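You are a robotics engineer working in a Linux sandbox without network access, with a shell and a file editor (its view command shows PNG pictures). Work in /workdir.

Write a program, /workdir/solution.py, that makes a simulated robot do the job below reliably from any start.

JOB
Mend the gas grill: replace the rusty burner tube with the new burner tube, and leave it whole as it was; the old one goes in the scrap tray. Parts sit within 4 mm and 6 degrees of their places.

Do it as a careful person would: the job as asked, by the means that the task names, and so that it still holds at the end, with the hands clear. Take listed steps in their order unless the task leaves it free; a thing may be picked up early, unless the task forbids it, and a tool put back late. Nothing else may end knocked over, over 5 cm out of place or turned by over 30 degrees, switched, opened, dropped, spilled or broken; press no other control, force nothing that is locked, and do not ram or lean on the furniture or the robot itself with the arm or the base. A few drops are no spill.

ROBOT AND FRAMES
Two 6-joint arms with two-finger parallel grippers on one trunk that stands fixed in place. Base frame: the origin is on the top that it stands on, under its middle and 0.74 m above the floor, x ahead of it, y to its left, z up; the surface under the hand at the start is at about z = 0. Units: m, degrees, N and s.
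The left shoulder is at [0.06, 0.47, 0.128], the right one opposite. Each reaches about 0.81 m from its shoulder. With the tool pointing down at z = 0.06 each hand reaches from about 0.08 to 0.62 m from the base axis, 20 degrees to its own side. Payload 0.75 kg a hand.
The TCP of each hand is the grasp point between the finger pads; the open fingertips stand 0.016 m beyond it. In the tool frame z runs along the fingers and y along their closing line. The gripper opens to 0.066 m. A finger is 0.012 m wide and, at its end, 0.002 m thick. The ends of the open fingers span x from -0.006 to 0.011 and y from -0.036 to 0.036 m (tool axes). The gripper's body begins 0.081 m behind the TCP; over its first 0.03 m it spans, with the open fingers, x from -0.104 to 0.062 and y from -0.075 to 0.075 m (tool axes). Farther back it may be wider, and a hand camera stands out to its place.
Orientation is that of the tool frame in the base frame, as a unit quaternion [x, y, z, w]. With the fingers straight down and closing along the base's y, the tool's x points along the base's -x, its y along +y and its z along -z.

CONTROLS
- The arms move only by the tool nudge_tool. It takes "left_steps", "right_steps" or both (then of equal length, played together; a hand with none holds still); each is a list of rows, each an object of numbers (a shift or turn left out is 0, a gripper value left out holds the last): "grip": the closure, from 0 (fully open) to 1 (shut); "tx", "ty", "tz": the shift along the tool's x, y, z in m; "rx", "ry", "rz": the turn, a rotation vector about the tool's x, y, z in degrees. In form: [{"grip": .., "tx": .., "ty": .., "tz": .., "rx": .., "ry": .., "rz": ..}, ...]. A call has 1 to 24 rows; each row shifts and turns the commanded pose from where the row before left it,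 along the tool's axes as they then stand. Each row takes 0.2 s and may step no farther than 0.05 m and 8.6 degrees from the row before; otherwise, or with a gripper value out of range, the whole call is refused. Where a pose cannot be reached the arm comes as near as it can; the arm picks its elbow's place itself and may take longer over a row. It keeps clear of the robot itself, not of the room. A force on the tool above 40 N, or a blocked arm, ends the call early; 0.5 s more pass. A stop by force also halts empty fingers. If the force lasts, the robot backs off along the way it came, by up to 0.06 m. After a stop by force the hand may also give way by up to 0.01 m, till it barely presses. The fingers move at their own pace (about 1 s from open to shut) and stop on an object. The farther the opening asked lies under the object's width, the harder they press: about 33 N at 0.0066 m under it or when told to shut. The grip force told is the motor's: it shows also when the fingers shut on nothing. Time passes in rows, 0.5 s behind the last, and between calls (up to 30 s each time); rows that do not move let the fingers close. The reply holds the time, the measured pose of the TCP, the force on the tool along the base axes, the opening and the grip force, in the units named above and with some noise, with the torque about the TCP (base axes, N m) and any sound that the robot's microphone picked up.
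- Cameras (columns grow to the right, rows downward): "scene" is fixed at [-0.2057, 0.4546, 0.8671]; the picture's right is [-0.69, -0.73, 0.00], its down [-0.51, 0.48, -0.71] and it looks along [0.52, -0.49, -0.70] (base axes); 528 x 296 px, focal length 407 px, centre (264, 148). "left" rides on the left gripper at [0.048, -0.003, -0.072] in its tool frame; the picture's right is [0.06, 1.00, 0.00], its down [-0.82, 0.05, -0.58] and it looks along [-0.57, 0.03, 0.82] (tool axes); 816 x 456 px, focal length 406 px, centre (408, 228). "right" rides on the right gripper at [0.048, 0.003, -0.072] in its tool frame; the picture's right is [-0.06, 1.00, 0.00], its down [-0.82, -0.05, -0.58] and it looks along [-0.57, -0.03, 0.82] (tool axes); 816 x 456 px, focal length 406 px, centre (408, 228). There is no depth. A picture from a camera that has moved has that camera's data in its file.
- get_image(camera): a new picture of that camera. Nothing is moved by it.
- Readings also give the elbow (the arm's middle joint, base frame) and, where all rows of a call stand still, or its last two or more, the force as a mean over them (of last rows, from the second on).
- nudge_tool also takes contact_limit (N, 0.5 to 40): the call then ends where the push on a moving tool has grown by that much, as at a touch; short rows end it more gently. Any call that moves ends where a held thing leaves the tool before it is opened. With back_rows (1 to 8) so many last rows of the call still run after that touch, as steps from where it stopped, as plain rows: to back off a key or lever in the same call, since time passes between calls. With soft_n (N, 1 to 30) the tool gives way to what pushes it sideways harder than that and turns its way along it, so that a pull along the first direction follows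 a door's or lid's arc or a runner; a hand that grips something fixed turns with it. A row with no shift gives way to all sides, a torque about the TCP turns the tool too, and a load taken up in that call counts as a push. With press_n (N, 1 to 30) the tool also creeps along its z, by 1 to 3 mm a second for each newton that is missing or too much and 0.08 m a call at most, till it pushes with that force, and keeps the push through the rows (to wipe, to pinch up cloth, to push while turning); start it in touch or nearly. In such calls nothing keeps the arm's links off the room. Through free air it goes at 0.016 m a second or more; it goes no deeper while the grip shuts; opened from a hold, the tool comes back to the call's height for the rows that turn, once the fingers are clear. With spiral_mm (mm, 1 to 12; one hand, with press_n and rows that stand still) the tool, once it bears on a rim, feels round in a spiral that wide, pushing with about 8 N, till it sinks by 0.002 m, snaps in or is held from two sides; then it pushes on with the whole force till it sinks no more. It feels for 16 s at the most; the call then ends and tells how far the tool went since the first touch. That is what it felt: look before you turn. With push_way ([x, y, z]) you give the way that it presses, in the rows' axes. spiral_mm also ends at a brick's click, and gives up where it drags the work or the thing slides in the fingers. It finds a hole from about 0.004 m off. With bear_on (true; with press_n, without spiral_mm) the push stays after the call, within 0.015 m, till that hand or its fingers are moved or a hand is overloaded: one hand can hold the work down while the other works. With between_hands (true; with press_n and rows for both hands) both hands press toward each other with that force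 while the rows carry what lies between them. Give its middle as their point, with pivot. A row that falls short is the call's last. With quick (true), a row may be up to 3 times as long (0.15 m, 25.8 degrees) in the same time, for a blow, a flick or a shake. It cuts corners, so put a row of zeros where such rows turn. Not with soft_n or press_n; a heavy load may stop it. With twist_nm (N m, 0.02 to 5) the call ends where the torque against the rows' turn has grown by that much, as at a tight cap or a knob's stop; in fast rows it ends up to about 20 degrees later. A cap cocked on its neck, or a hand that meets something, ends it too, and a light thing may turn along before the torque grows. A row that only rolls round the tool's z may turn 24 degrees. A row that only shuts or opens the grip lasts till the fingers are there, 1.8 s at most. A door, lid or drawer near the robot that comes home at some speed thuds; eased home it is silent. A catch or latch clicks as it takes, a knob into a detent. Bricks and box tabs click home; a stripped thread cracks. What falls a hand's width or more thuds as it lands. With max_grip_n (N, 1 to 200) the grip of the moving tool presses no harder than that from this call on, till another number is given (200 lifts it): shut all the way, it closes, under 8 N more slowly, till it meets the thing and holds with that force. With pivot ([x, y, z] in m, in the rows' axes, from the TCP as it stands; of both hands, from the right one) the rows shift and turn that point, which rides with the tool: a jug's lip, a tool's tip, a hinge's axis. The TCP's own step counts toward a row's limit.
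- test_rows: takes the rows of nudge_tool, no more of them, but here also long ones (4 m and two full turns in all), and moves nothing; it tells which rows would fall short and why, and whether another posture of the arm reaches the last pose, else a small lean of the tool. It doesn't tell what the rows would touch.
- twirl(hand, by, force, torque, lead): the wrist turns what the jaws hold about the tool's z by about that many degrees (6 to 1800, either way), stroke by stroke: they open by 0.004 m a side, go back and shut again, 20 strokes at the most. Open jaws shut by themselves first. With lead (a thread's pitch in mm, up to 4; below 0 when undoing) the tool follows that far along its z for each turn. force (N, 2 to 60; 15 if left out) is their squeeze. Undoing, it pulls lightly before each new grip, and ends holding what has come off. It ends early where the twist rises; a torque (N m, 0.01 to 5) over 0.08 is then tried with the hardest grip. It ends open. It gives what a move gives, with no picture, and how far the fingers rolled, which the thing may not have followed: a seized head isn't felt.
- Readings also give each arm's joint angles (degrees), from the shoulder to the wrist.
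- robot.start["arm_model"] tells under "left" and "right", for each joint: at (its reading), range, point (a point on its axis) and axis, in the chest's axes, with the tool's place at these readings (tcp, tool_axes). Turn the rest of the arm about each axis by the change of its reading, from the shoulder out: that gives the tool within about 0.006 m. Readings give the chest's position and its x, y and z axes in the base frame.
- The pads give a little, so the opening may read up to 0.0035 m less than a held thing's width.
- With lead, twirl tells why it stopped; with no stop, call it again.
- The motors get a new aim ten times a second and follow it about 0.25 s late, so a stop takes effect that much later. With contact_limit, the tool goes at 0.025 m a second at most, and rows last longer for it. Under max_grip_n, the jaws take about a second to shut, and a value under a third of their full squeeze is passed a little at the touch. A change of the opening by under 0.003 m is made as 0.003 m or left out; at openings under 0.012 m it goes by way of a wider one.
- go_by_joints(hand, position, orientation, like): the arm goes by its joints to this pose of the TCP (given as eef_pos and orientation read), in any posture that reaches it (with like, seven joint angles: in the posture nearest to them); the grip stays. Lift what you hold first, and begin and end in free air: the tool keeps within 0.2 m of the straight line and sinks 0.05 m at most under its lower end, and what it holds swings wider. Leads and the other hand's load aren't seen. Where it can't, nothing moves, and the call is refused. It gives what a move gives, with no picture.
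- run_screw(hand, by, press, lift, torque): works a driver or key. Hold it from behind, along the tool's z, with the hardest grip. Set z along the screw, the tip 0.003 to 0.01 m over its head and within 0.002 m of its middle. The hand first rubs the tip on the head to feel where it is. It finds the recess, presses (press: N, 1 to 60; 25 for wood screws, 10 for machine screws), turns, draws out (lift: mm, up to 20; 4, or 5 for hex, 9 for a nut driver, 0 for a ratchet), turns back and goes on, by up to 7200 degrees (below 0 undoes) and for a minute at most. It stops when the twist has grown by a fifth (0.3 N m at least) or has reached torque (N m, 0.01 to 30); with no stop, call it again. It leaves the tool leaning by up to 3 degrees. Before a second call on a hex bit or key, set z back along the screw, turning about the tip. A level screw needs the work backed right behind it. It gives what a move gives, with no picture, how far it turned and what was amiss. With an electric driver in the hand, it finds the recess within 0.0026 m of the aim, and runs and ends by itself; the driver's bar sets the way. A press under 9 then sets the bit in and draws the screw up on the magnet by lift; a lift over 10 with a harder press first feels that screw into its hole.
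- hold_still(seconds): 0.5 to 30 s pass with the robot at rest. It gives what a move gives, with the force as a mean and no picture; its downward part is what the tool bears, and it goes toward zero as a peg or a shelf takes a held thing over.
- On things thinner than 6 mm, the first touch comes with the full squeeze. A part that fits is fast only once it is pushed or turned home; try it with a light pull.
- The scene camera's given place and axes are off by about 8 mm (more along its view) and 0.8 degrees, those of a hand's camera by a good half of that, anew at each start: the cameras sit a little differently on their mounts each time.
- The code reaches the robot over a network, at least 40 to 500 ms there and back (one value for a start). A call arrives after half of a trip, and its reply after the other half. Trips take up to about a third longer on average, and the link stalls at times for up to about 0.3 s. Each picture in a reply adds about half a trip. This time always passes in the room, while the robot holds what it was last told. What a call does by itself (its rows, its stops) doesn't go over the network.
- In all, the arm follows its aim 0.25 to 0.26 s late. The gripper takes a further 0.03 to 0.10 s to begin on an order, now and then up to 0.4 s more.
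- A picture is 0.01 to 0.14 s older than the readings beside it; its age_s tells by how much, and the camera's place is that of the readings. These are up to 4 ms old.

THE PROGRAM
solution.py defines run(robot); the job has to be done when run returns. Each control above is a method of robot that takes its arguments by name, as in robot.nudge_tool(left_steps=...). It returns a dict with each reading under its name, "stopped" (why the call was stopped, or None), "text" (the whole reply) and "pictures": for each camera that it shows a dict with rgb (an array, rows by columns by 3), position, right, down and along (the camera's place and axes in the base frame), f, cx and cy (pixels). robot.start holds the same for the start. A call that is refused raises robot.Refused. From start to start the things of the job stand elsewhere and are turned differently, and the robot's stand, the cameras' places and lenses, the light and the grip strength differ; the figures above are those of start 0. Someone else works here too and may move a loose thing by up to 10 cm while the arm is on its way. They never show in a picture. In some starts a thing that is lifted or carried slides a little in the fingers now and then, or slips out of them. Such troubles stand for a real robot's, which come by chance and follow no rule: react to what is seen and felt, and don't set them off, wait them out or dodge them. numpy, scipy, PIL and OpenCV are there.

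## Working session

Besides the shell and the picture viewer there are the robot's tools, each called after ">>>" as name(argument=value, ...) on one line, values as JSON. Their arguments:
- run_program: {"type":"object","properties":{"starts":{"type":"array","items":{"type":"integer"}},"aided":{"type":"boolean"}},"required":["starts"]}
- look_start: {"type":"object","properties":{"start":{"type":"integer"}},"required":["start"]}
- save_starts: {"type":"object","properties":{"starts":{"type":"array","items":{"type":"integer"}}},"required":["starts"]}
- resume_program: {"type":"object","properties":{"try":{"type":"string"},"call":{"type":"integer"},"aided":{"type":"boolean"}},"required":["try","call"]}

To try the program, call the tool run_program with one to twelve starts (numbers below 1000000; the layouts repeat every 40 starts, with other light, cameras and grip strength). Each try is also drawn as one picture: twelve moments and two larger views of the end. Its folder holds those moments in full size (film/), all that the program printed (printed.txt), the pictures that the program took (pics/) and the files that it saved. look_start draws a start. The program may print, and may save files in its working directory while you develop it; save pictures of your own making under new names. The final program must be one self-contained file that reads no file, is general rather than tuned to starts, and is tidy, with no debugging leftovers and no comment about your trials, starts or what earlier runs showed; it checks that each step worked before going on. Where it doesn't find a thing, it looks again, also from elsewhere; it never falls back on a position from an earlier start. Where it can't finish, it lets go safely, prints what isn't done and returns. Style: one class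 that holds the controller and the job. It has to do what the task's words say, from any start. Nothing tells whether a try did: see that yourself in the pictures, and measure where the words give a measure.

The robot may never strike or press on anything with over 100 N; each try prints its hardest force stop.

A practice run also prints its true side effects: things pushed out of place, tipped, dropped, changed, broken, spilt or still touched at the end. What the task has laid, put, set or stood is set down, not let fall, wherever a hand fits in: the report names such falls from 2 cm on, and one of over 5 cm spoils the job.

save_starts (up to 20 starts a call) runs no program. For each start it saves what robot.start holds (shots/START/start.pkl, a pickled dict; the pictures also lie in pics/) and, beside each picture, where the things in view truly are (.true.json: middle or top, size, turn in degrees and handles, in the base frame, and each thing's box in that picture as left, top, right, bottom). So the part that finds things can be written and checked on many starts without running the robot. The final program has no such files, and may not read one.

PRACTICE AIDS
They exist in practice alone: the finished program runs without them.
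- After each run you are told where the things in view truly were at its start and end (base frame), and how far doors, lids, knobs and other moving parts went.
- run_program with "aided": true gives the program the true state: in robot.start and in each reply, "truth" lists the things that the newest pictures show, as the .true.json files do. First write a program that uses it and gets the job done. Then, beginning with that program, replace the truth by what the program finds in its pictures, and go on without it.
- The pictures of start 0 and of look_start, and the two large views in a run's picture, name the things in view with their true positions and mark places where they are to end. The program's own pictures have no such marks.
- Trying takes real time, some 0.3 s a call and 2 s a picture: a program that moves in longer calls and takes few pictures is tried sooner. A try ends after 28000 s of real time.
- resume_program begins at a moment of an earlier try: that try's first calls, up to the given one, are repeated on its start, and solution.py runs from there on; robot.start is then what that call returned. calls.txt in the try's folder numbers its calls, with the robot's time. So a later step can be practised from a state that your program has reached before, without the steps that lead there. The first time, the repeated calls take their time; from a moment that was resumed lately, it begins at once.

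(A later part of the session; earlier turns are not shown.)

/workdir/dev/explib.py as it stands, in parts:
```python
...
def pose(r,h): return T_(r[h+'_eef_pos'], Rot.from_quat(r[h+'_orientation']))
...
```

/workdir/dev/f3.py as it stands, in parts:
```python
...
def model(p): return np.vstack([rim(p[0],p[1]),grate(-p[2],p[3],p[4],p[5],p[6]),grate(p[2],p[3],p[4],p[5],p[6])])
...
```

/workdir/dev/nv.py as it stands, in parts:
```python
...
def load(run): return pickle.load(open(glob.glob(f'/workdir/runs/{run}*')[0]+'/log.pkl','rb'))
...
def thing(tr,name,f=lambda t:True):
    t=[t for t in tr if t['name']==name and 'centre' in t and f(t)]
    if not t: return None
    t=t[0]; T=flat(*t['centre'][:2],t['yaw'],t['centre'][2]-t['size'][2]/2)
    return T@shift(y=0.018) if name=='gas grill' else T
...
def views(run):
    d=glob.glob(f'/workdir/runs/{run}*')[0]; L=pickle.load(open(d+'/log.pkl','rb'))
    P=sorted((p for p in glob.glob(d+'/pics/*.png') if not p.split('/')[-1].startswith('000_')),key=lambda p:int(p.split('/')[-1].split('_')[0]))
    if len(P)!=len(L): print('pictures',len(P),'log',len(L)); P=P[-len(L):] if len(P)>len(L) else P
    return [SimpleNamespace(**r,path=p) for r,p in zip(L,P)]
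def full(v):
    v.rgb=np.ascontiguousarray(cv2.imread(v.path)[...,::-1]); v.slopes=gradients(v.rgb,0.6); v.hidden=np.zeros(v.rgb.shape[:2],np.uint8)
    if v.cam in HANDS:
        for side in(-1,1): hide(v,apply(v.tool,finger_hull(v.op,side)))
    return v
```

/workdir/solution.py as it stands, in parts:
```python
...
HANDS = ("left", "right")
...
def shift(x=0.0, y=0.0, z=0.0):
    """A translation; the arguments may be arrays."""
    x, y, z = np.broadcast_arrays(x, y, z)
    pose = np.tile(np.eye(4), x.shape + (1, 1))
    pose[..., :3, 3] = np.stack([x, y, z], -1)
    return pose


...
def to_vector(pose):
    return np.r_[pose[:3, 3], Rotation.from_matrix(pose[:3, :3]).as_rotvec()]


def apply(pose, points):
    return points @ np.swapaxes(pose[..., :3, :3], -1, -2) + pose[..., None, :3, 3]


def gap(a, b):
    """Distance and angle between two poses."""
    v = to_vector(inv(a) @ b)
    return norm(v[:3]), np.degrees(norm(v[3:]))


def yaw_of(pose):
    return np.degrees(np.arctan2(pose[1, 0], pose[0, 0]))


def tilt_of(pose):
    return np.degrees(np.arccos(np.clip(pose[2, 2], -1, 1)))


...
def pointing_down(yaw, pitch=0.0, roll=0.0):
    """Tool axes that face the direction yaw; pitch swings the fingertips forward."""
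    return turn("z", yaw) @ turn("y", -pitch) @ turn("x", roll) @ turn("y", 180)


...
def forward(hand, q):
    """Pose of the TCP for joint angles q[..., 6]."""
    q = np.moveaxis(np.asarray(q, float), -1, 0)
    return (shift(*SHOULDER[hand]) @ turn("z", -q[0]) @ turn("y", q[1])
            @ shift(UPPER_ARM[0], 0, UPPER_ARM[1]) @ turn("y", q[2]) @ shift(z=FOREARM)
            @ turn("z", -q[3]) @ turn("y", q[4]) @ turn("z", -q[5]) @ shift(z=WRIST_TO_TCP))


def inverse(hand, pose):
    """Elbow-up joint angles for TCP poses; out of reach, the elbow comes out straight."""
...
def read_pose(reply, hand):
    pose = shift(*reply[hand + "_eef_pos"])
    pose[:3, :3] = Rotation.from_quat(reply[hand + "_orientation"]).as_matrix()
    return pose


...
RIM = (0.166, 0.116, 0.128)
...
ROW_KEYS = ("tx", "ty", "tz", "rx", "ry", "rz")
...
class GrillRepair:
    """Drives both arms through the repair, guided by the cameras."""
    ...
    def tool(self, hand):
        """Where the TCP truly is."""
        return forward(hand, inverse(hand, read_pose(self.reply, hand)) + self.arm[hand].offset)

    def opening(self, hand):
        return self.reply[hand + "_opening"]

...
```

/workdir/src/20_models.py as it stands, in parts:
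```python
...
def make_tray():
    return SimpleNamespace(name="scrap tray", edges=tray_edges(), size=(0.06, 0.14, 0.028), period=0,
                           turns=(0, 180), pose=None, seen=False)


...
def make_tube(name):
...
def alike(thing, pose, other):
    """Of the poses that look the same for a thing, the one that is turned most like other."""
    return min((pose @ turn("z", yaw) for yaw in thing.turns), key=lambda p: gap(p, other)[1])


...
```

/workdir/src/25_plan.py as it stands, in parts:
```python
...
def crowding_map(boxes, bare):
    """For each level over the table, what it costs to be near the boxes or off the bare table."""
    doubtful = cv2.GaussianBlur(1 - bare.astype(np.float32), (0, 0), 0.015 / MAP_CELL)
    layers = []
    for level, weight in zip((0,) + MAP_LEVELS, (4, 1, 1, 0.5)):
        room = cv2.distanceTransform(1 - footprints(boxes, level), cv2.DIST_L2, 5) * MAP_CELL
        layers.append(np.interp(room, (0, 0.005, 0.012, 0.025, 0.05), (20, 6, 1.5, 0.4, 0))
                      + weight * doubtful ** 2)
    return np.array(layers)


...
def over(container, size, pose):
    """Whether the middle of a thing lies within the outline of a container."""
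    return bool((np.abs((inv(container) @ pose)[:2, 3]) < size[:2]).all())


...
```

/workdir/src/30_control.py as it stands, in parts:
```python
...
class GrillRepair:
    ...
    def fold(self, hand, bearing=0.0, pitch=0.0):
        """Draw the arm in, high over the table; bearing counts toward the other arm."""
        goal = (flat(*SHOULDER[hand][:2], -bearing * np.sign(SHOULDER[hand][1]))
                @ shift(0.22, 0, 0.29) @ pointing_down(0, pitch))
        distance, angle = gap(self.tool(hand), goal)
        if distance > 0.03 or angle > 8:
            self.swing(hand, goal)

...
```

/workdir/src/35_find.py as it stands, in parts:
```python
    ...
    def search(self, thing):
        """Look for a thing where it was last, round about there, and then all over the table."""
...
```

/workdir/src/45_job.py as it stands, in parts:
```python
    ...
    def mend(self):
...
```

```bash
cd /workdir && sed -i 's/(4, 1, 1, 0.5)/(4, 3, 3, 2)/' src/25_plan.py && cat > dev/devtail.py <<'E'

import pickle as _pk, time as _tm, traceback as _tb, sys as _sys
np.set_printoptions(suppress=True,linewidth=220,precision=1)
LOG=[]; STATE={}
_fit=fit
def fit(view,model,pose,frame,sigma,reaches,start=np.zeros(6)):
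    r=_fit(view,model,pose,frame,sigma,reaches,start)
    if hasattr(view,'rec'):
        k=len(model); old=view.rec['fits'].get(k)
        if old is None or r.merit>old['merit']: view.rec['fits'][k]=dict(model=model.astype(np.float32),pose=r.pose,merit=r.merit,share=r.share,hits=r.hits)
    return r
class Spy:
    def __init__(s,robot): s.r=robot; s.start=robot.start; s.Refused=robot.Refused; s.n=0; s.truth=None; s.t=0
    def __getattr__(s,name):
        def call(**kw):
            s.n+=1; r=getattr(s.r,name)(**kw)
            if name=='get_image': s.truth=r.get('truth')
            else:
                s.t=r.get('t')
                x=[l for l in r['text'].split('\n') if not l.startswith(('t:','left_','right_','chest','left joints','right joints'))]
                if x or r['stopped']: print('   !',s.n,name,r['stopped'],x)
            return r
        return call
def dif(A,B):
    v=to_vector(inv(A)@B); return np.r_[v[:3]*1e3,np.degrees(v[3:])]
def xyz(T): return '(%.3f %.3f %.3f yaw %.0f tilt %.1f)'%(*T[:3,3],yaw_of(T),tilt_of(T))
def gname(g):
    return '(%+.0f p%.0f r%.0f y%.0f)'%(np.degrees(np.arctan2(-g[1,0],-g[0,0])),np.degrees(np.arcsin(-g[2,0])),np.degrees(np.arcsin(g[2,1])),1e3*(g@shift(z=0.007))[1,3])
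NAMES={'grate':'grill grate','heat shield':'heat shield','rusty tube':'rusty burner tube','new tube':'burner tube','scrap tray':'scrap tray'}
class Dev(GrillRepair):
    def say(s,*a): print(f'[{s.robot.n} v{len(LOG)-1}]',*a)
    def true(s,p):
        ts=[t for t in s.robot.truth or [] if t['name']==NAMES[p.name] and 'centre' in t]
        if not ts or p.pose is None: return ''
        c=(p.pose@[0,0,p.size[2]/2,1])[:3]; t=min(ts,key=lambda t:norm(c-t['centre']))
        return 'TRUE err %s yaw %.0f tilt %s'%((c-t['centre'])*1e3,(yaw_of(p.pose)-t['yaw']+90)%180-90,t.get('tilt'))
    def fits(s): return ' '.join('%.2f/%.0f'%(f['share'],f['hits']) for f in LOG[-1]['fits'].values())
    def look(self,camera,*a,**k):
        v=super().look(camera,*a,**k)
        v.rec=dict(n=self.robot.n,cam=camera,pose=v.pose,tool=getattr(v,'tool',None),joints=getattr(v,'joints',None),f=v.f,centre=v.centre,fits={},truth=self.robot.truth,op=self.opening(camera) if camera in HANDS else 0,t=self.robot.t)
        LOG.append(v.rec); return v
    def place_view(s,v):
        super().place_view(v)
        if hasattr(v,'rec'): v.rec.update(pose=v.pose,tool=v.tool)
    def solve_calibration(s,*a):
        s.miss=super().solve_calibration(*a); return s.miss
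    def survey(s,v):
        s.say('calibrated',s.miss,xyz(s.grill))
        super().survey(v); STATE.update(bare=s.bare,grill=s.grill,tray=s.tray.pose,new=s.new.pose,arm=s.arm)
    def plan(s,p,pl,*a,**k):
        w=super().plan(p,pl,*a,**k); s.say('PLAN',p.name,pl,'->',w.place,w.hand,'%.1f'%w.cost,gname(w.grasp),xyz(w.goal)); return w
    def recognise(s,v,p,*a,**k):
        old=p.pose; r=super().recognise(v,p,*a,**k)
        s.say('recognise',p.name,r,' '.join('%.2f/%.0f'%(f['share'],f['hits']) for f in v.rec['fits'].values()),xyz(p.pose) if r else '',dif(old,p.pose) if r and old is not None else '',s.true(p) if r else ''); return r
    def see_in_hand(s,h,p,*a,**k):
        old=p.held
        try: v=super().see_in_hand(h,p,*a,**k)
        except Lost: s.say('LOST',p.name,s.fits(),s.opening(h)); raise
        s.say(' in hand',s.fits(),'op %.4f'%s.opening(h),'slide',dif(old,p.held),'at',dif(s.grill@p.seat,alike(p,p.pose,s.grill@p.seat)) if over(s.grill,RIM,p.pose) else xyz(p.pose),'F',np.array(s.reply[h+'_ft_force']),s.true(p)); return v
    def grill_in(s,v,*a,**k):
        g=super().grill_in(v,*a,**k); s.say(' grill',s.fits(),None if g is None else dif(s.grill@shift(0.084,0,0.12),g@shift(0.084,0,0.12))); return g
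    def lies_at(s,p,pl,*a,**k):
        r=super().lies_at(p,pl,*a,**k); s.say('lies_at',p.name,pl,r); return r
    def fit_in(s,*a,**k):
        r=super().fit_in(*a,**k); s.say('fit_in',r); return r
    def settle(s,h,g,*a,**k):
        n=s.robot.n; r=super().settle(h,g,*a,**k); s.say('  settle',s.robot.n-n,(s.tool(h)[:3,3]-g[:3,3])*1e3,'%.2f'%gap(s.tool(h),g)[1]); return r
def run(robot):
    x=Dev(Spy(robot)); t0=_tm.time()
    try: x.mend(); print('DONE')
    except Exception: _tb.print_exc(file=_sys.stdout)
    print('calls',x.robot.n,'views',len(LOG),'t',x.robot.t,'real %.0f'%(_tm.time()-t0),'cpu %.0f'%_tm.process_time())
    _pk.dump(LOG,open('log.pkl','wb')); _pk.dump(STATE,open('state.pkl','wb'))
E
cat > dev/b.sh <<'E'
cd /workdir && cat src/*.py dev/devtail.py > solution.py && python -c "import solution" && echo built
E
bash dev/b.sh; cd dev; cat > t8.py <<'E'
from nv import *
for run in ('013_start32','013_start22','013_start7','013_start13'):
    V=views(run); x=GrillRepair.__new__(GrillRepair); x.tray=make_tray(); x.old=make_tube('o'); x.new=make_tube('n'); tr=V[11].truth; x.grill=thing(tr,'gas grill')
    U=thing(tr,'burner tube',lambda t:t['centre'][2]<0.03); Y=thing(tr,'scrap tray')
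    for i in (12,13,14):
        v=full(V[i]); c=apply(v.tool,np.array([[-0.13,0,0.29]]))[0]
        for th,T in ((x.new,U),(x.tray,Y)):
            th.pose=None; t0=time.time(); r=x.recognise(v,th,c,0.3); print(run,i,th.name,r,'%.1fs'%(time.time()-t0),dif(T,alike(th,th.pose,T)) if r else '')
E
python t8.py
```

```text
built
013_start32 12 n True 1.3s [-4.48  5.41  0.23  0.1   1.15 -0.23]
013_start32 12 scrap tray True 0.5s [-2.47  2.33  2.35 -0.23  0.61 -0.61]
013_start32 13 n True 1.1s [-3.33  5.63 -0.16 -0.07  1.   -0.25]
013_start32 13 scrap tray False 0.5s 
013_start32 14 n False 1.1s 
013_start32 14 scrap tray True 0.5s [-4.34  2.7   3.02 -0.7  -0.63 -1.25]
013_start22 12 n True 1.2s [-2.22  7.17 -0.52 -0.36 -0.37 -0.88]
013_start22 12 scrap tray True 0.5s [  0.28 -10.39   2.82   0.01  -0.68  -0.12]
013_start22 13 n True 1.2s [-2.08  6.75 -0.13 -0.28 -0.17 -0.87]
013_start22 13 scrap tray False 0.5s 
013_start22 14 n True 1.2s [-2.79  6.46  0.15 -0.21  0.21 -0.65]
013_start22 14 scrap tray True 0.7s [-5.74 -9.84  4.16 -1.37 -3.37 -0.71]
013_start7 12 n True 2.0s [ 2.19  7.43 -1.8   0.   -1.33  0.51]
013_start7 12 scrap tray True 0.8s [  1.55 -10.65   2.29  -0.05  -0.01   0.09]
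013_start7 13 n True 1.4s [ 1.8   6.91 -0.3   0.11 -0.51  0.39]
013_start7 13 scrap tray False 0.5s 
013_start7 14 n False 1.1s 
013_start7 14 scrap tray False 0.5s 
013_start13 12 n True 1.4s [-7.33  8.91  1.78  0.69  1.28  0.42]
013_start13 12 scrap tray True 0.7s [-9.63  4.08  3.81 -0.29 -1.08  0.31]
013_start13 13 n True 1.2s [-5.37  8.15  3.27  0.16  0.8   0.33]
013_start13 13 scrap tray False 0.5s 
013_start13 14 n True 1.2s [-5.48  8.31  2.15  0.03  0.52  0.34]
013_start13 14 scrap tray False 0.5s 
```

>>> run_program(starts=[3], aided=true)

```text
start 3: the program ran to its end; ended at 682 s after 301 calls; force stops 0; side effects: none; picture: runs/014_start3/film.png
truly, at the start (base frame, m): gas grill middle [0.227, 0.067, 0.064], turned -89.0 degrees; burner tube middle [0.248, 0.151, 0.058], turned -89.0 degrees; heat shield middle [0.244, 0.151, 0.088], turned -89.0 degrees; grill grate middle [0.244, 0.151, 0.116], turned -89.0 degrees; burner tube middle [0.505, -0.117, 0.013], turned 39.0 degrees; heat shield middle [0.247, -0.017, 0.088], turned -89.0 degrees; grill grate middle [0.247, -0.017, 0.116], turned -89.0 degrees; rusty burner tube middle [0.251, -0.017, 0.058], turned -89.0 degrees; scrap tray top [0.351, -0.357, 0.004], turned 99.0 degrees; scrap tray middle [0.351, -0.357, 0.014], turned 99.0 degrees
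truly, at the end (base frame, m): gas grill middle [0.227, 0.067, 0.064], turned -89.0 degrees; burner tube middle [0.248, 0.151, 0.058], turned -89.0 degrees; heat shield middle [0.244, 0.151, 0.088], turned -89.0 degrees; grill grate middle [0.244, 0.151, 0.116], turned -89.0 degrees; burner tube middle [0.505, -0.117, 0.013], turned 39.0 degrees; heat shield middle [0.247, -0.017, 0.088], turned -89.0 degrees; grill grate middle [0.524, 0.578, 0.009], turned 75.0 degrees; rusty burner tube middle [0.251, -0.017, 0.058], turned -89.0 degrees; scrap tray top [0.351, -0.357, 0.004], turned 99.0 degrees; scrap tray middle [0.351, -0.357, 0.014], turned 99.0 degrees; leaflet middle [0.624, -0.461, 0.133], turned -91.0 degrees
 out of reach, approached as far as the arm can: row 1 (row 1: the arm would meet the robot's body; short by 0.009 m and 0.0 degrees)"]
[273 v57]   settle 2 [ 7.4 19.3 41.9] 3.31
   ! 274 nudge_tool None ["left hand out of reach, approached as far as the arm can: row 2 (row 2: the arm would meet the robot's body; short by 0.004 m and 0.0 degrees)"]
[274 v57]   settle 1 [ 7.8 17.5 60.4] 3.42
[276 v58] LOST heat shield 0.92/61 0.0
   ! 278 nudge_tool None ["left hand out of reach, approached as far as the arm can: row 2 (row 2: the arm would meet the robot's body; short by 0.007 m and 0.0 degrees)"]
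[284 v59] recognise heat shield True 0.86/161 (0.242 -0.017 0.075 yaw -89 tilt 1.6) [-0.9  1.5 -0.5  0.3  1.6 -0. ] TRUE err [-5.5 -0.8  0. ] yaw -0 tilt 0
[284 v59] lies_at heat shield table False
[284 v59] PLAN heat shield table -> table left 1.2 (+90 p21 r0 y-2) (0.420 0.365 0.000 yaw -120 tilt 0.0)
   ! 289 nudge_tool None ["left hand out of reach, approached as far as the arm can: row 18 (row 18: the arm would meet the robot's body; short by 0.005 m and 0.0 degrees)"]
[290 v60] recognise heat shield True 0.94/99 (0.241 -0.018 0.077 yaw -89 tilt 0.3) [ 0.7 -0.9  1.5 -0.2 -1.7  0. ] TRUE err [-6.3 -1.2  1.6] yaw -0 tilt 0
   ! 292 nudge_tool None ["left hand out of reach, approached as far as the arm can: row 1 (row 1: the arm would meet the robot's body; short by 0.023 m and 3.0 degrees)"]
   ! 295 nudge_tool None ["left hand out of reach, approached as far as the arm can: row 1 (row 1: the arm would meet the robot's body; short by 0.009 m and 1.0 degrees)"]
[295 v61]   settle 2 [ 8.  17.9 44.4] 3.00
   ! 296 nudge_tool None ["left hand out of reach, approached as far as the arm can: row 1 (row 1: the arm would meet the robot's body; short by 0.011 m and 1.0 degrees)"]
[296 v61]   settle 1 [ 8.  17.8 69.4] 2.88
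[298 v62] LOST heat shield 0.97/61 0.0
   ! 300 nudge_tool None ["left hand out of reach, approached as far as the arm can: row 1 (row 1: the arm would meet the robot's body; short by 0.003 m and 0.0 degrees)"]
Traceback (most recent call last):
  File "solution.py", line 1338, in run
    try: x.mend(); print('DONE')
         ~~~~~~^^
  File "solution.py", line 1261, in mend
    self.bring(self.shield, TABLE)
    ~~~~~~~~~~^^^^^^^^^^^^^^^^^^^^
  File "solution.py", line 1254, in bring
    raise RuntimeError(f"the {part.name} does not get to the {place}")
RuntimeError: the heat shield does not get to the table
calls 301 views 63 t 681.8 real 462 cpu 47
```

```bash
cd /workdir && head -60 runs/014_start3/printed.txt | cut -c1-250
```

```text
[38 v10] calibrated [0.5 0.8 0.7 0.4 0.9 1.1 1.1 0.9] (0.240 0.066 0.000 yaw -89 tilt 0.0)
[57 v16] recognise scrap tray False 0.62/55   
[57 v16] recognise scrap tray True 0.96/60 (0.345 -0.357 0.003 yaw 99 tilt 0.4)  TRUE err [-6.2 -0.5  2.9] yaw -0 tilt 0
[57 v16] recognise new tube False 0.62/55 0.44/87   
[57 v16] recognise new tube False 0.96/60 0.21/56   
[57 v16] recognise new tube False 0.53/86   
[57 v16] recognise new tube False 0.42/83   
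[57 v16] recognise new tube False 0.33/89   
[57 v16] recognise new tube False 0.33/90   
[61 v17] recognise new tube True 0.96/190 (0.501 -0.117 -0.000 yaw 39 tilt 0.3)  TRUE err [-4.1  0.3 -0.3] yaw -0 tilt 0
[61 v17] lies_at grate table False
[61 v17] PLAN grate table -> table left 1.6 (-0 p16 r0 y0) (0.525 0.575 0.000 yaw 75 tilt 0.0)
[66 v18] recognise grate True 0.84/112 (0.240 -0.016 0.108 yaw -89 tilt 0.5) [-1.3 -1.5  1.1 -0.  -0.5 -0. ] TRUE err [-7.1  0.7  1.1] yaw -0 tilt 0
[72 v19]   settle 3 [-0.1 -0.2 -1.7] 0.43
[74 v19]   settle 2 [-0.1  0.1 -1. ] 0.17
[76 v20]  in hand 0.78/72 op 0.0484 slide [-0.2  0.2 -0.5 -0.  -0.2  0.1] at [-2.4 -2.7  1.2 -0.1 -0.4 -0.1] F [ 1.6 -3.3 -0.1] TRUE err [-7.3  1.8  1.2] yaw -0 tilt 0
[79 v21]  in hand 0.78/71 op 0.0484 slide [ 0.4 -0.1 -0.2  0.1 -2.   0.2] at [-4.1 -5.5 30.9 -0.4 -1.5 -0.1] F [ 1.  -0.8 -5.7] TRUE err [-7.1  1.6  0.9] yaw -0 tilt 1
[79 v21]  grill 0.78/71 0.63/13 None
[83 v22] LOST grate 0.40/37 0.0484
   ! 84 nudge_tool None ['heard: thud']
[88 v23] recognise grate True 0.84/255 (0.521 0.577 -0.002 yaw 75 tilt 0.1) [   9.4   -0.1 -134.7   -0.2   -2.7   -0.3] TRUE err [-3.  -1.3 -1.5] yaw -0 tilt 0
[88 v23] lies_at grate table True
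[88 v23] lies_at heat shield table False
[88 v23] PLAN heat shield table -> table left 1.1 (+90 p21 r0 y-2) (0.420 0.365 0.000 yaw -120 tilt 0.0)
   ! 91 nudge_tool None ["left hand out of reach, approached as far as the arm can: row 17 (row 17: the arm would meet the robot's body; short by 0.003 m and 0.0 degrees)"]
[92 v24] recognise heat shield True 0.95/102 (0.241 -0.018 0.076 yaw -89 tilt 0.3) [ 0.8 -0.8  1.4 -0.2 -0.2  0. ] TRUE err [-6.3 -1.4  1.4] yaw -0 tilt 0
   ! 94 nudge_tool None ["left hand out of reach, approached as far as the arm can: row 1 (row 1: the arm would meet the robot's body; short by 0.018 m and 1.0 degrees)"]
   ! 97 nudge_tool None ["left hand out of reach, approached as far as the arm can: row 2 (row 2: the arm would meet the robot's body; short by 0.004 m and 0.0 degrees)"]
[97 v25]   settle 2 [ 8.7 11.  31.2] 1.91
   ! 98 nudge_tool None ["left hand out of reach, approached as far as the arm can: row 1 (row 1: the arm would meet the robot's body; short by 0.009 m and 1.0 degrees)"]
[98 v25]   settle 1 [ 8.5 11.1 54.8] 1.94
[100 v26] LOST heat shield 0.98/59 0.0
   ! 102 nudge_tool None ["left hand out of reach, approached as far as the arm can: row 7 (row 7: the arm would meet the robot's body; short by 0.01 m and 1.0 degrees)"]
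[108 v27] recognise heat shield True 0.87/165 (0.242 -0.017 0.075 yaw -89 tilt 1.6) [-0.7  1.1  1.3  0.4  1.5 -0.1] TRUE err [-5.3 -0.7 -0.2] yaw -0 tilt 0
[108 v27] lies_at heat shield table False
[108 v27] PLAN heat shield table -> table left 1.2 (+90 p21 r0 y-2) (0.420 0.365 0.000 yaw -120 tilt 0.0)
   ! 113 nudge_tool None ["left hand out of reach, approached as far as the arm can: row 17 (row 17: the arm would meet the robot's body; short by 0.004 m and 0.0 degrees)"]
[114 v28] recognise heat shield True 0.95/101 (0.241 -0.018 0.076 yaw -89 tilt 0.2) [ 1.  -1.   1.7 -0.2 -1.7 -0.1] TRUE err [-6.2 -1.4  1.4] yaw -0 tilt 0
   ! 116 nudge_tool None ["left hand out of reach, approached as far as the arm can: row 1 (row 1: the arm would meet the robot's body; short by 0.025 m and 3.0 degrees)"]
   ! 119 nudge_tool None ["left hand out of reach, approached as far as the arm can: row 1 (row 1: the arm would meet the robot's body; short by 0.006 m and 0.0 degrees)"]
[119 v29]   settle 2 [ 7.4 18.2 39.8] 3.11
   ! 120 nudge_tool None ["left hand out of reach, approached as far as the arm can: row 1 (row 1: the arm would meet the robot's body; short by 0.009 m and 0.0 degrees)"]
[120 v29]   settle 1 [ 7.4 17.7 64.3] 3.12
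[122 v30] LOST heat shield 0.92/61 0.0
   ! 124 nudge_tool None ["left hand out of reach, approached as far as the arm can: row 5 (row 5: the arm would meet the robot's body; short by 0.005 m and 0.0 degrees)"]
[130 v31] recognise heat shield True 0.86/160 (0.241 -0.017 0.075 yaw -89 tilt 1.7) [-0.1  0.8  2.2  0.4  1.5 -0.2] TRUE err [-5.5 -0.7 -0.2] yaw -0 tilt 0
[130 v31] lies_at heat shield table False
[130 v31] PLAN heat shield table -> table left 1.2 (+90 p21 r0 y-2) (0.420 0.365 0.000 yaw -120 tilt 0.0)
   ! 135 nudge_tool None ["left hand out of reach, approached as far as the arm can: row 18 (row 18: the arm would meet the robot's body; short by 0.005 m and 0.0 degrees)"]
[136 v32] recognise heat shield True 0.93/98 (0.241 -0.018 0.077 yaw -89 tilt 0.3) [ 1.  -0.5  1.9 -0.3 -1.8  0. ] TRUE err [-6.  -1.4  1.8] yaw -0 tilt 0
   ! 138 nudge_tool None ["left hand out of reach, approached as far as the arm can: row 1 (row 1: the arm would meet the robot's body; short by 0.024 m and 3.0 degrees)"]
   ! 141 nudge_tool None ["left hand out of reach, approached as far as the arm can: row 2 (row 2: the arm would meet the robot's body; short by 0.005 m and 0.0 degrees)"]
[141 v33]   settle 2 [ 6.8 16.2 40.3] 2.85
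   ! 142 nudge_tool None ["left hand out of reach, approached as far as the arm can: row 1 (row 1: the arm would meet the robot's body; short by 0.009 m and 1.0 degrees)"]
[142 v33]   settle 1 [ 6.8 15.8 64.7] 2.75
[144 v34] LOST heat shield 0.97/58 0.0
   ! 146 nudge_tool None ["left hand out of reach, approached as far as the arm can: row 1 (row 1: the arm would meet the robot's body; short by 0.003 m and 0.0 degrees)"]
[152 v35] recognise heat shield True 0.86/161 (0.242 -0.018 0.075 yaw -89 tilt 1.4) [-0.   1.4  0.9  0.4  1.2 -0.1] TRUE err [-5.2 -0.9 -0. ] yaw -0 tilt 0
[152 v35] lies_at heat shield table False
[152 v35] PLAN heat shield table -> table left 1.2 (+90 p21 r0 y-2) (0.420 0.365 0.000 yaw -120 tilt 0.0)
```

View /workdir/runs/014_start3/film.png

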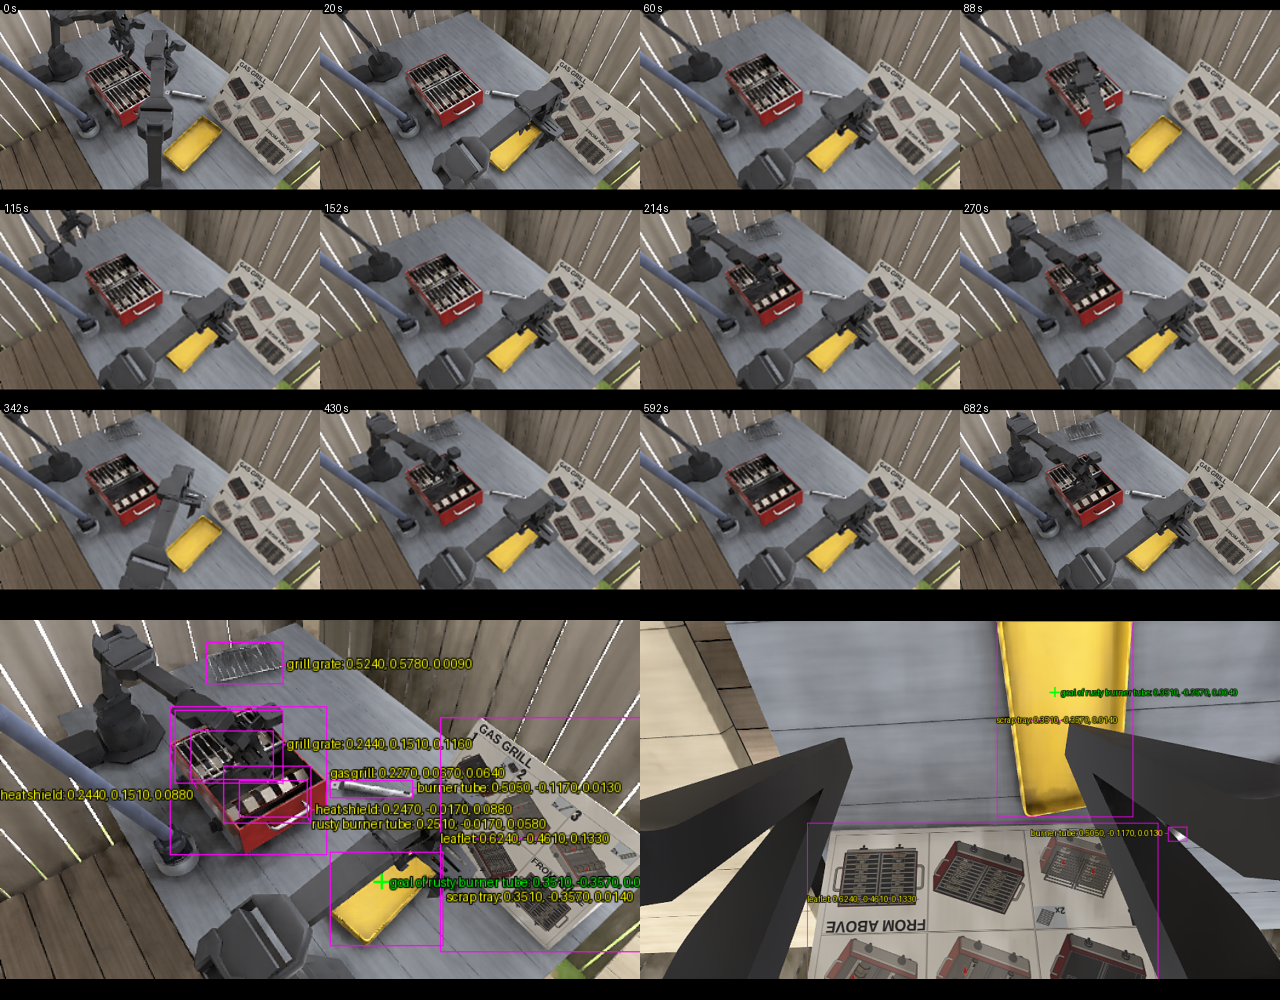

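```bash
cd /workdir && cat > dev/e10.py <<'E'
def run(robot):
    x=Dev(Spy(robot)); out=[]
    for h in HANDS: x.fold(h)
    def rows(h,poses):
        P=[read_pose(x.reply,h)]+list(poses); R=[]
        for a,b in zip(P,P[1:]):
            v=to_vector(inv(a)@b); R.append(dict(zip(ROW_KEYS,np.r_[v[:3],np.degrees(v[3:])].tolist())))
        return R
    k=0
    for h,sg in (('left',1),('right',-1)):
        for y in ((0.0,0.1,-0.06) if h=='left' else (0.0,)):
            for z in (0.02,0.09,0.17):
                for yaw,pitch in ((0,0),(0,20),(-90,0),(-90,20),(180,0),(-45,0),(-135,0),(45,0)):
                    poses=[shift(xx,y*sg,z)@pointing_down(yaw*sg,pitch) for xx in np.arange(0.30,0.0,-0.015)]
                    q=inverse(h,poses[0]); mid=[forward(h,inverse(h,read_pose(x.reply,h))*(1-t)+q*t) for t in (0.33,0.67)]
                    try: r=robot.test_rows(**{h+'_steps':rows(h,mid+poses)})
                    except robot.Refused as e: print('refused',e); continue
                    out.append((h,y*sg,z,yaw*sg,pitch,r['text'])); k+=1
                    if k<4: print({a:b for a,b in r.items() if a!='pictures'})
    _pk.dump(out,open('probe.pkl','wb'))
E
cat src/*.py dev/devtail.py dev/e10.py > solution.py
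```

```text
(no output)
```

>>> run_program(starts=[3])

```text
start 3: the program ran to its end; ended at 35 s after 100 calls; force stops 0; side effects: none; picture: runs/015_start3/film.png
truly, at the start (base frame, m): gas grill middle [0.227, 0.067, 0.064], turned -89.0 degrees; burner tube middle [0.248, 0.151, 0.058], turned -89.0 degrees; heat shield middle [0.244, 0.151, 0.088], turned -89.0 degrees; grill grate middle [0.244, 0.151, 0.116], turned -89.0 degrees; burner tube middle [0.505, -0.117, 0.013], turned 39.0 degrees; heat shield middle [0.247, -0.017, 0.088], turned -89.0 degrees; grill grate middle [0.247, -0.017, 0.116], turned -89.0 degrees; rusty burner tube middle [0.251, -0.017, 0.058], turned -89.0 degrees; scrap tray top [0.351, -0.357, 0.004], turned 99.0 degrees; scrap tray middle [0.351, -0.357, 0.014], turned 99.0 degrees
truly, at the end (base frame, m): gas grill middle [0.227, 0.067, 0.064], turned -89.0 degrees; burner tube middle [0.248, 0.151, 0.058], turned -89.0 degrees; heat shield middle [0.244, 0.151, 0.088], turned -89.0 degrees; grill grate middle [0.244, 0.151, 0.116], turned -89.0 degrees; burner tube middle [0.505, -0.117, 0.013], turned 39.0 degrees; heat shield middle [0.247, -0.017, 0.088], turned -89.0 degrees; grill grate middle [0.247, -0.017, 0.116], turned -89.0 degrees; rusty burner tube middle [0.251, -0.017, 0.058], turned -89.0 degrees; scrap tray top [0.351, -0.357, 0.004], turned 99.0 degrees; scrap tray middle [0.351, -0.357, 0.014], turned 99.0 degrees; leaflet middle [0.624, -0.461, 0.133], turned -91.0 degrees
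{'stopped': None, 'text': "left hand would fall short: row 12, 13, 14, 15, 16, 17, 18, 19, 20, 21, 22 (row 12: the arm would meet the robot's body; short by 0.005 m and 0.0 degrees; no clear posture reaches the last pose from here)", 'left hand would fall short': "row 12, 13, 14, 15, 16, 17, 18, 19, 20, 21, 22 (row 12: the arm would meet the robot's body; short by 0.005 m and 0.0 degrees; no clear posture reaches the last pose from here)"}
{'stopped': None, 'text': "left hand would fall short: row 8, 9, 10, 11, 12, 13, 14, 15, 16, 17, 18, 19, 20, 21, 22 (row 8: the arm would meet the robot's body; short by 0.013 m and 0.0 degrees; no clear posture reaches the last pose from here)", 'left hand would fall short': "row 8, 9, 10, 11, 12, 13, 14, 15, 16, 17, 18, 19, 20, 21, 22 (row 8: the arm would meet the robot's body; short by 0.013 m and 0.0 degrees; no clear posture reaches the last pose from here)"}
{'stopped': None, 'text': "left hand would fall short: row 12, 13, 14, 15, 16, 17, 18, 19, 20, 21, 22 (row 12: the arm would meet the robot's body; short by 0.005 m and 0.0 degrees; no clear posture reaches the last pose from here)", 'left hand would fall short': "row 12, 13, 14, 15, 16, 17, 18, 19, 20, 21, 22 (row 12: the arm would meet the robot's body; short by 0.005 m and 0.0 degrees; no clear posture reaches the last pose from here)"}
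```

```bash
cd /workdir/dev && cat > p3.py <<'E'
from nv import *
import re
D=[]
for h,y,z,yaw,pitch,t in pickle.load(open('../runs/015_start3/probe.pkl','rb')):
    m=re.search(r'\(row (\d+): (.*?); short by ([\d.]+) m and ([\d.]+)',t)
    if not m: print(h,y,z,yaw,pitch,t[:80]); continue
    k=int(m[1]); x=0.30-0.015*(k-3)+float(m[3])
    T=shift(x,y,z)@pointing_down(yaw,pitch); w=(T@[0,0,-0.2,1])[:3]
    print(h,y,z,yaw,pitch,'row',k,m[2][-14:],m[3],m[4],'x %.3f'%x,'wrist',w*1e3,'r %.0f'%(1e3*norm(w[:2])))
    if 'body' in m[2] and k>3: D.append((h,T))
pickle.dump(D,open('bodyb.pkl','wb'))
E
python p3.py
```

```text
left 0.0 0.02 0 0 row 12 e robot's body 0.005 0.0 x 0.170 wrist [170.   0. 220.] r 170
left 0.0 0.02 0 20 row 8 e robot's body 0.013 0.0 x 0.238 wrist [169.6    0.   207.94] r 170
left 0.0 0.02 -90 0 row 12 e robot's body 0.005 0.0 x 0.170 wrist [170.   0. 220.] r 170
left 0.0 0.02 -90 20 row 13 e robot's body 0.003 0.0 x 0.153 wrist [153.    68.4  207.94] r 168
left 0.0 0.02 180 0 row 12 e robot's body 0.005 0.0 x 0.170 wrist [170.  -0. 220.] r 170
left 0.0 0.02 -45 0 row 12 e robot's body 0.005 0.0 x 0.170 wrist [170.   0. 220.] r 170
left 0.0 0.02 -135 0 row 12 e robot's body 0.005 0.0 x 0.170 wrist [170.   0. 220.] r 170
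left 0.0 0.02 45 0 row 12 e robot's body 0.005 0.0 x 0.170 wrist [170.  -0. 220.] r 170
left 0.0 0.09 0 0 row 12 e robot's body 0.005 0.0 x 0.170 wrist [170.   0. 290.] r 170
left 0.0 0.09 0 20 row 8 e robot's body 0.015 0.0 x 0.240 wrist [171.6    0.   277.94] r 172
left 0.0 0.09 -90 0 row 12 e robot's body 0.005 0.0 x 0.170 wrist [170.   0. 290.] r 170
left 0.0 0.09 -90 20 row 13 e robot's body 0.005 0.0 x 0.155 wrist [155.    68.4  277.94] r 169
left 0.0 0.09 180 0 row 12 e robot's body 0.006 0.0 x 0.171 wrist [171.  -0. 290.] r 171
left 0.0 0.09 -45 0 row 12 e robot's body 0.005 0.0 x 0.170 wrist [170.   0. 290.] r 170
left 0.0 0.09 -135 0 row 12 e robot's body 0.006 0.0 x 0.171 wrist [171.   0. 290.] r 171
left 0.0 0.09 45 0 row 12 e robot's body 0.005 0.0 x 0.170 wrist [170.  -0. 290.] r 170
left 0.0 0.17 0 0 row 12 e robot's body 0.006 0.0 x 0.171 wrist [171.   0. 370.] r 171
left 0.0 0.17 0 20 row 8 e robot's body 0.016 0.0 x 0.241 wrist [172.6    0.   357.94] r 173
left 0.0 0.17 -90 0 row 12 e robot's body 0.007 0.0 x 0.172 wrist [172.   0. 370.] r 172
left 0.0 0.17 -90 20 row 13 e robot's body 0.006 0.0 x 0.156 wrist [156.    68.4  357.94] r 170
left 0.0 0.17 180 0 row 12 e robot's body 0.007 0.0 x 0.172 wrist [172.  -0. 370.] r 172
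left 0.0 0.17 -45 0 row 12 e robot's body 0.006 0.0 x 0.171 wrist [171.   0. 370.] r 171
left 0.0 0.17 -135 0 row 12 e robot's body 0.007 0.0 x 0.172 wrist [172.   0. 370.] r 172
left 0.0 0.17 45 0 row 12 e robot's body 0.006 0.0 x 0.171 wrist [171.  -0. 370.] r 171
left 0.1 0.02 0 0 row 14 e robot's body 0.011 0.0 x 0.146 wrist [146. 100. 220.] r 177
left 0.1 0.02 0 20 row 9 e robot's body 0.006 0.0 x 0.216 wrist [147.6  100.   207.94] r 178
left 0.1 0.02 -90 0 row 14 e robot's body 0.012 0.0 x 0.147 wrist [147. 100. 220.] r 178
left 0.1 0.02 -90 20 row 15 e robot's body 0.011 0.0 x 0.131 wrist [131.   168.4  207.94] r 213
left 0.1 0.02 180 0 row 14 e robot's body 0.011 0.0 x 0.146 wrist [146. 100. 220.] r 177
left 0.1 0.02 -45 0 row 14 e robot's body 0.011 0.0 x 0.146 wrist [146. 100. 220.] r 177
left 0.1 0.02 -135 0 row 14 e robot's body 0.011 0.0 x 0.146 wrist [146. 100. 220.] r 177
left 0.1 0.02 45 0 row 14 e robot's body 0.011 0.0 x 0.146 wrist [146. 100. 220.] r 177
left 0.1 0.09 0 0 row 14 e robot's body 0.012 0.0 x 0.147 wrist [147. 100. 290.] r 178
left 0.1 0.09 0 20 row 9 e robot's body 0.007 0.0 x 0.217 wrist [148.6  100.   277.94] r 179
left 0.1 0.09 -90 0 row 14 e robot's body 0.013 0.0 x 0.148 wrist [148. 100. 290.] r 179
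left 0.1 0.09 -90 20 row 15 e robot's body 0.011 0.0 x 0.131 wrist [131.   168.4  277.94] r 213
left 0.1 0.09 180 0 row 14 e robot's body 0.012 0.0 x 0.147 wrist [147. 100. 290.] r 178
left 0.1 0.09 -45 0 row 14 e robot's body 0.012 0.0 x 0.147 wrist [147. 100. 290.] r 178
left 0.1 0.09 -135 0 row 14 e robot's body 0.012 0.0 x 0.147 wrist [147. 100. 290.] r 178
left 0.1 0.09 45 0 row 14 e robot's body 0.012 0.0 x 0.147 wrist [147. 100. 290.] r 178
left 0.1 0.17 0 0 row 14 e robot's body 0.013 0.0 x 0.148 wrist [148. 100. 370.] r 179
left 0.1 0.17 0 20 row 9 e robot's body 0.007 0.0 x 0.217 wrist [148.6  100.   357.94] r 179
left 0.1 0.17 -90 0 row 14 e robot's body 0.014 0.0 x 0.149 wrist [149. 100. 370.] r 179
left 0.1 0.17 -90 20 row 15 e robot's body 0.012 0.0 x 0.132 wrist [132.   168.4  357.94] r 214
left 0.1 0.17 180 0 row 14 e robot's body 0.013 0.0 x 0.148 wrist [148. 100. 370.] r 179
left 0.1 0.17 -45 0 row 14 e robot's body 0.013 0.0 x 0.148 wrist [148. 100. 370.] r 179
left 0.1 0.17 -135 0 row 14 e robot's body 0.013 0.0 x 0.148 wrist [148. 100. 370.] r 179
left 0.1 0.17 45 0 row 14 e robot's body 0.013 0.0 x 0.148 wrist [148. 100. 370.] r 179
left -0.06 0.02 0 0 row 11 e robot's body 0.004 0.0 x 0.184 wrist [184. -60. 220.] r 194
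left -0.06 0.02 0 20 row 7 e robot's body 0.012 0.0 x 0.252 wrist [183.6  -60.   207.94] r 193
left -0.06 0.02 -90 0 row 11 e robot's body 0.004 0.0 x 0.184 wrist [184. -60. 220.] r 194
left -0.06 0.02 -90 20 row 13 e robot's body 0.017 0.0 x 0.167 wrist [167.     8.4  207.94] r 167
left -0.06 0.02 180 0 row 12 e robot's body 0.018 0.0 x 0.183 wrist [183. -60. 220.] r 193
left -0.06 0.02 -45 0 row 11 e robot's body 0.004 0.0 x 0.184 wrist [184. -60. 220.] r 194
left -0.06 0.02 -135 0 row 12 e robot's body 0.018 0.0 x 0.183 wrist [183. -60. 220.] r 193
left -0.06 0.02 45 0 row 11 e robot's body 0.004 0.0 x 0.184 wrist [184. -60. 220.] r 194
left -0.06 0.09 0 0 row 11 e robot's body 0.005 0.0 x 0.185 wrist [185. -60. 290.] r 194
left -0.06 0.09 0 20 row 7 e robot's body 0.013 0.0 x 0.253 wrist [184.6  -60.   277.94] r 194
left -0.06 0.09 -90 0 row 11 e robot's body 0.005 0.0 x 0.185 wrist [185. -60. 290.] r 194
left -0.06 0.09 -90 20 row 12 e robot's body 0.004 0.0 x 0.169 wrist [169.     8.4  277.94] r 169
left -0.06 0.09 180 0 row 11 e robot's body 0.004 0.0 x 0.184 wrist [184. -60. 290.] r 194
left -0.06 0.09 -45 0 row 11 e robot's body 0.005 0.0 x 0.185 wrist [185. -60. 290.] r 194
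left -0.06 0.09 -135 0 row 5  the shoulder) 0.015 0.0 x 0.285 wrist [285. -60. 290.] r 291
left -0.06 0.09 45 0 row 11 e robot's body 0.005 0.0 x 0.185 wrist [185. -60. 290.] r 194
left -0.06 0.17 0 0 row 3 m is stretched 0.079 0.0 x 0.379 wrist [379. -60. 370.] r 384
left -0.06 0.17 0 20 row 7 e robot's body 0.014 0.0 x 0.254 wrist [185.6  -60.   357.94] r 195
left -0.06 0.17 -90 0 row 3 m is stretched 0.076 9.0 x 0.376 wrist [376. -60. 370.] r 381
left -0.06 0.17 -90 20 row 12 e robot's body 0.005 0.0 x 0.170 wrist [170.     8.4  357.94] r 170
left -0.06 0.17 180 0 row 3 m is stretched 0.08 19.0 x 0.380 wrist [380. -60. 370.] r 385
left -0.06 0.17 -45 0 row 3 m is stretched 0.08 5.0 x 0.380 wrist [380. -60. 370.] r 385
left -0.06 0.17 -135 0 row 3 m is stretched 0.083 14.0 x 0.383 wrist [383. -60. 370.] r 388
left -0.06 0.17 45 0 row 3 m is stretched 0.078 5.0 x 0.378 wrist [378. -60. 370.] r 383
right -0.0 0.02 0 0 row 12 e robot's body 0.005 0.0 x 0.170 wrist [170.   0. 220.] r 170
right -0.0 0.02 0 20 row 8 e robot's body 0.013 0.0 x 0.238 wrist [169.6    0.   207.94] r 170
right -0.0 0.02 90 0 row 12 e robot's body 0.006 0.0 x 0.171 wrist [171.  -0. 220.] r 171
right -0.0 0.02 90 20 row 13 e robot's body 0.003 0.0 x 0.153 wrist [153.   -68.4  207.94] r 168
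right -0.0 0.02 -180 0 row 12 e robot's body 0.005 0.0 x 0.170 wrist [170.   0. 220.] r 170
right -0.0 0.02 45 0 row 12 e robot's body 0.006 0.0 x 0.171 wrist [171.  -0. 220.] r 171
right -0.0 0.02 135 0 row 12 e robot's body 0.005 0.0 x 0.170 wrist [170.  -0. 220.] r 170
right -0.0 0.02 -45 0 row 12 e robot's body 0.005 0.0 x 0.170 wrist [170.   0. 220.] r 170
right -0.0 0.09 0 0 row 12 e robot's body 0.006 0.0 x 0.171 wrist [171.   0. 290.] r 171
right -0.0 0.09 0 20 row 8 e robot's body 0.015 0.0 x 0.240 wrist [171.6    0.   277.94] r 172
right -0.0 0.09 90 0 row 12 e robot's body 0.006 0.0 x 0.171 wrist [171.  -0. 290.] r 171
right -0.0 0.09 90 20 row 13 e robot's body 0.006 0.0 x 0.156 wrist [156.   -68.4  277.94] r 170
right -0.0 0.09 -180 0 row 12 e robot's body 0.006 0.0 x 0.171 wrist [171.   0. 290.] r 171
right -0.0 0.09 45 0 row 12 e robot's body 0.006 0.0 x 0.171 wrist [171.  -0. 290.] r 171
right -0.0 0.09 135 0 row 12 e robot's body 0.006 0.0 x 0.171 wrist [171.  -0. 290.] r 171
right -0.0 0.09 -45 0 row 12 e robot's body 0.006 0.0 x 0.171 wrist [171.   0. 290.] r 171
right -0.0 0.17 0 0 row 12 e robot's body 0.007 0.0 x 0.172 wrist [172.   0. 370.] r 172
right -0.0 0.17 0 20 row 8 e robot's body 0.017 0.0 x 0.242 wrist [173.6    0.   357.94] r 174
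right -0.0 0.17 90 0 row 12 e robot's body 0.007 0.0 x 0.172 wrist [172.  -0. 370.] r 172
right -0.0 0.17 90 20 row 13 e robot's body 0.007 0.0 x 0.157 wrist [157.   -68.4  357.94] r 171
right -0.0 0.17 -180 0 row 12 e robot's body 0.007 0.0 x 0.172 wrist [172.   0. 370.] r 172
right -0.0 0.17 45 0 row 12 e robot's body 0.007 0.0 x 0.172 wrist [172.  -0. 370.] r 172
right -0.0 0.17 135 0 row 12 e robot's body 0.007 0.0 x 0.172 wrist [172.  -0. 370.] r 172
right -0.0 0.17 -45 0 row 12 e robot's body 0.007 0.0 x 0.172 wrist [172.   0. 370.] r 172
```

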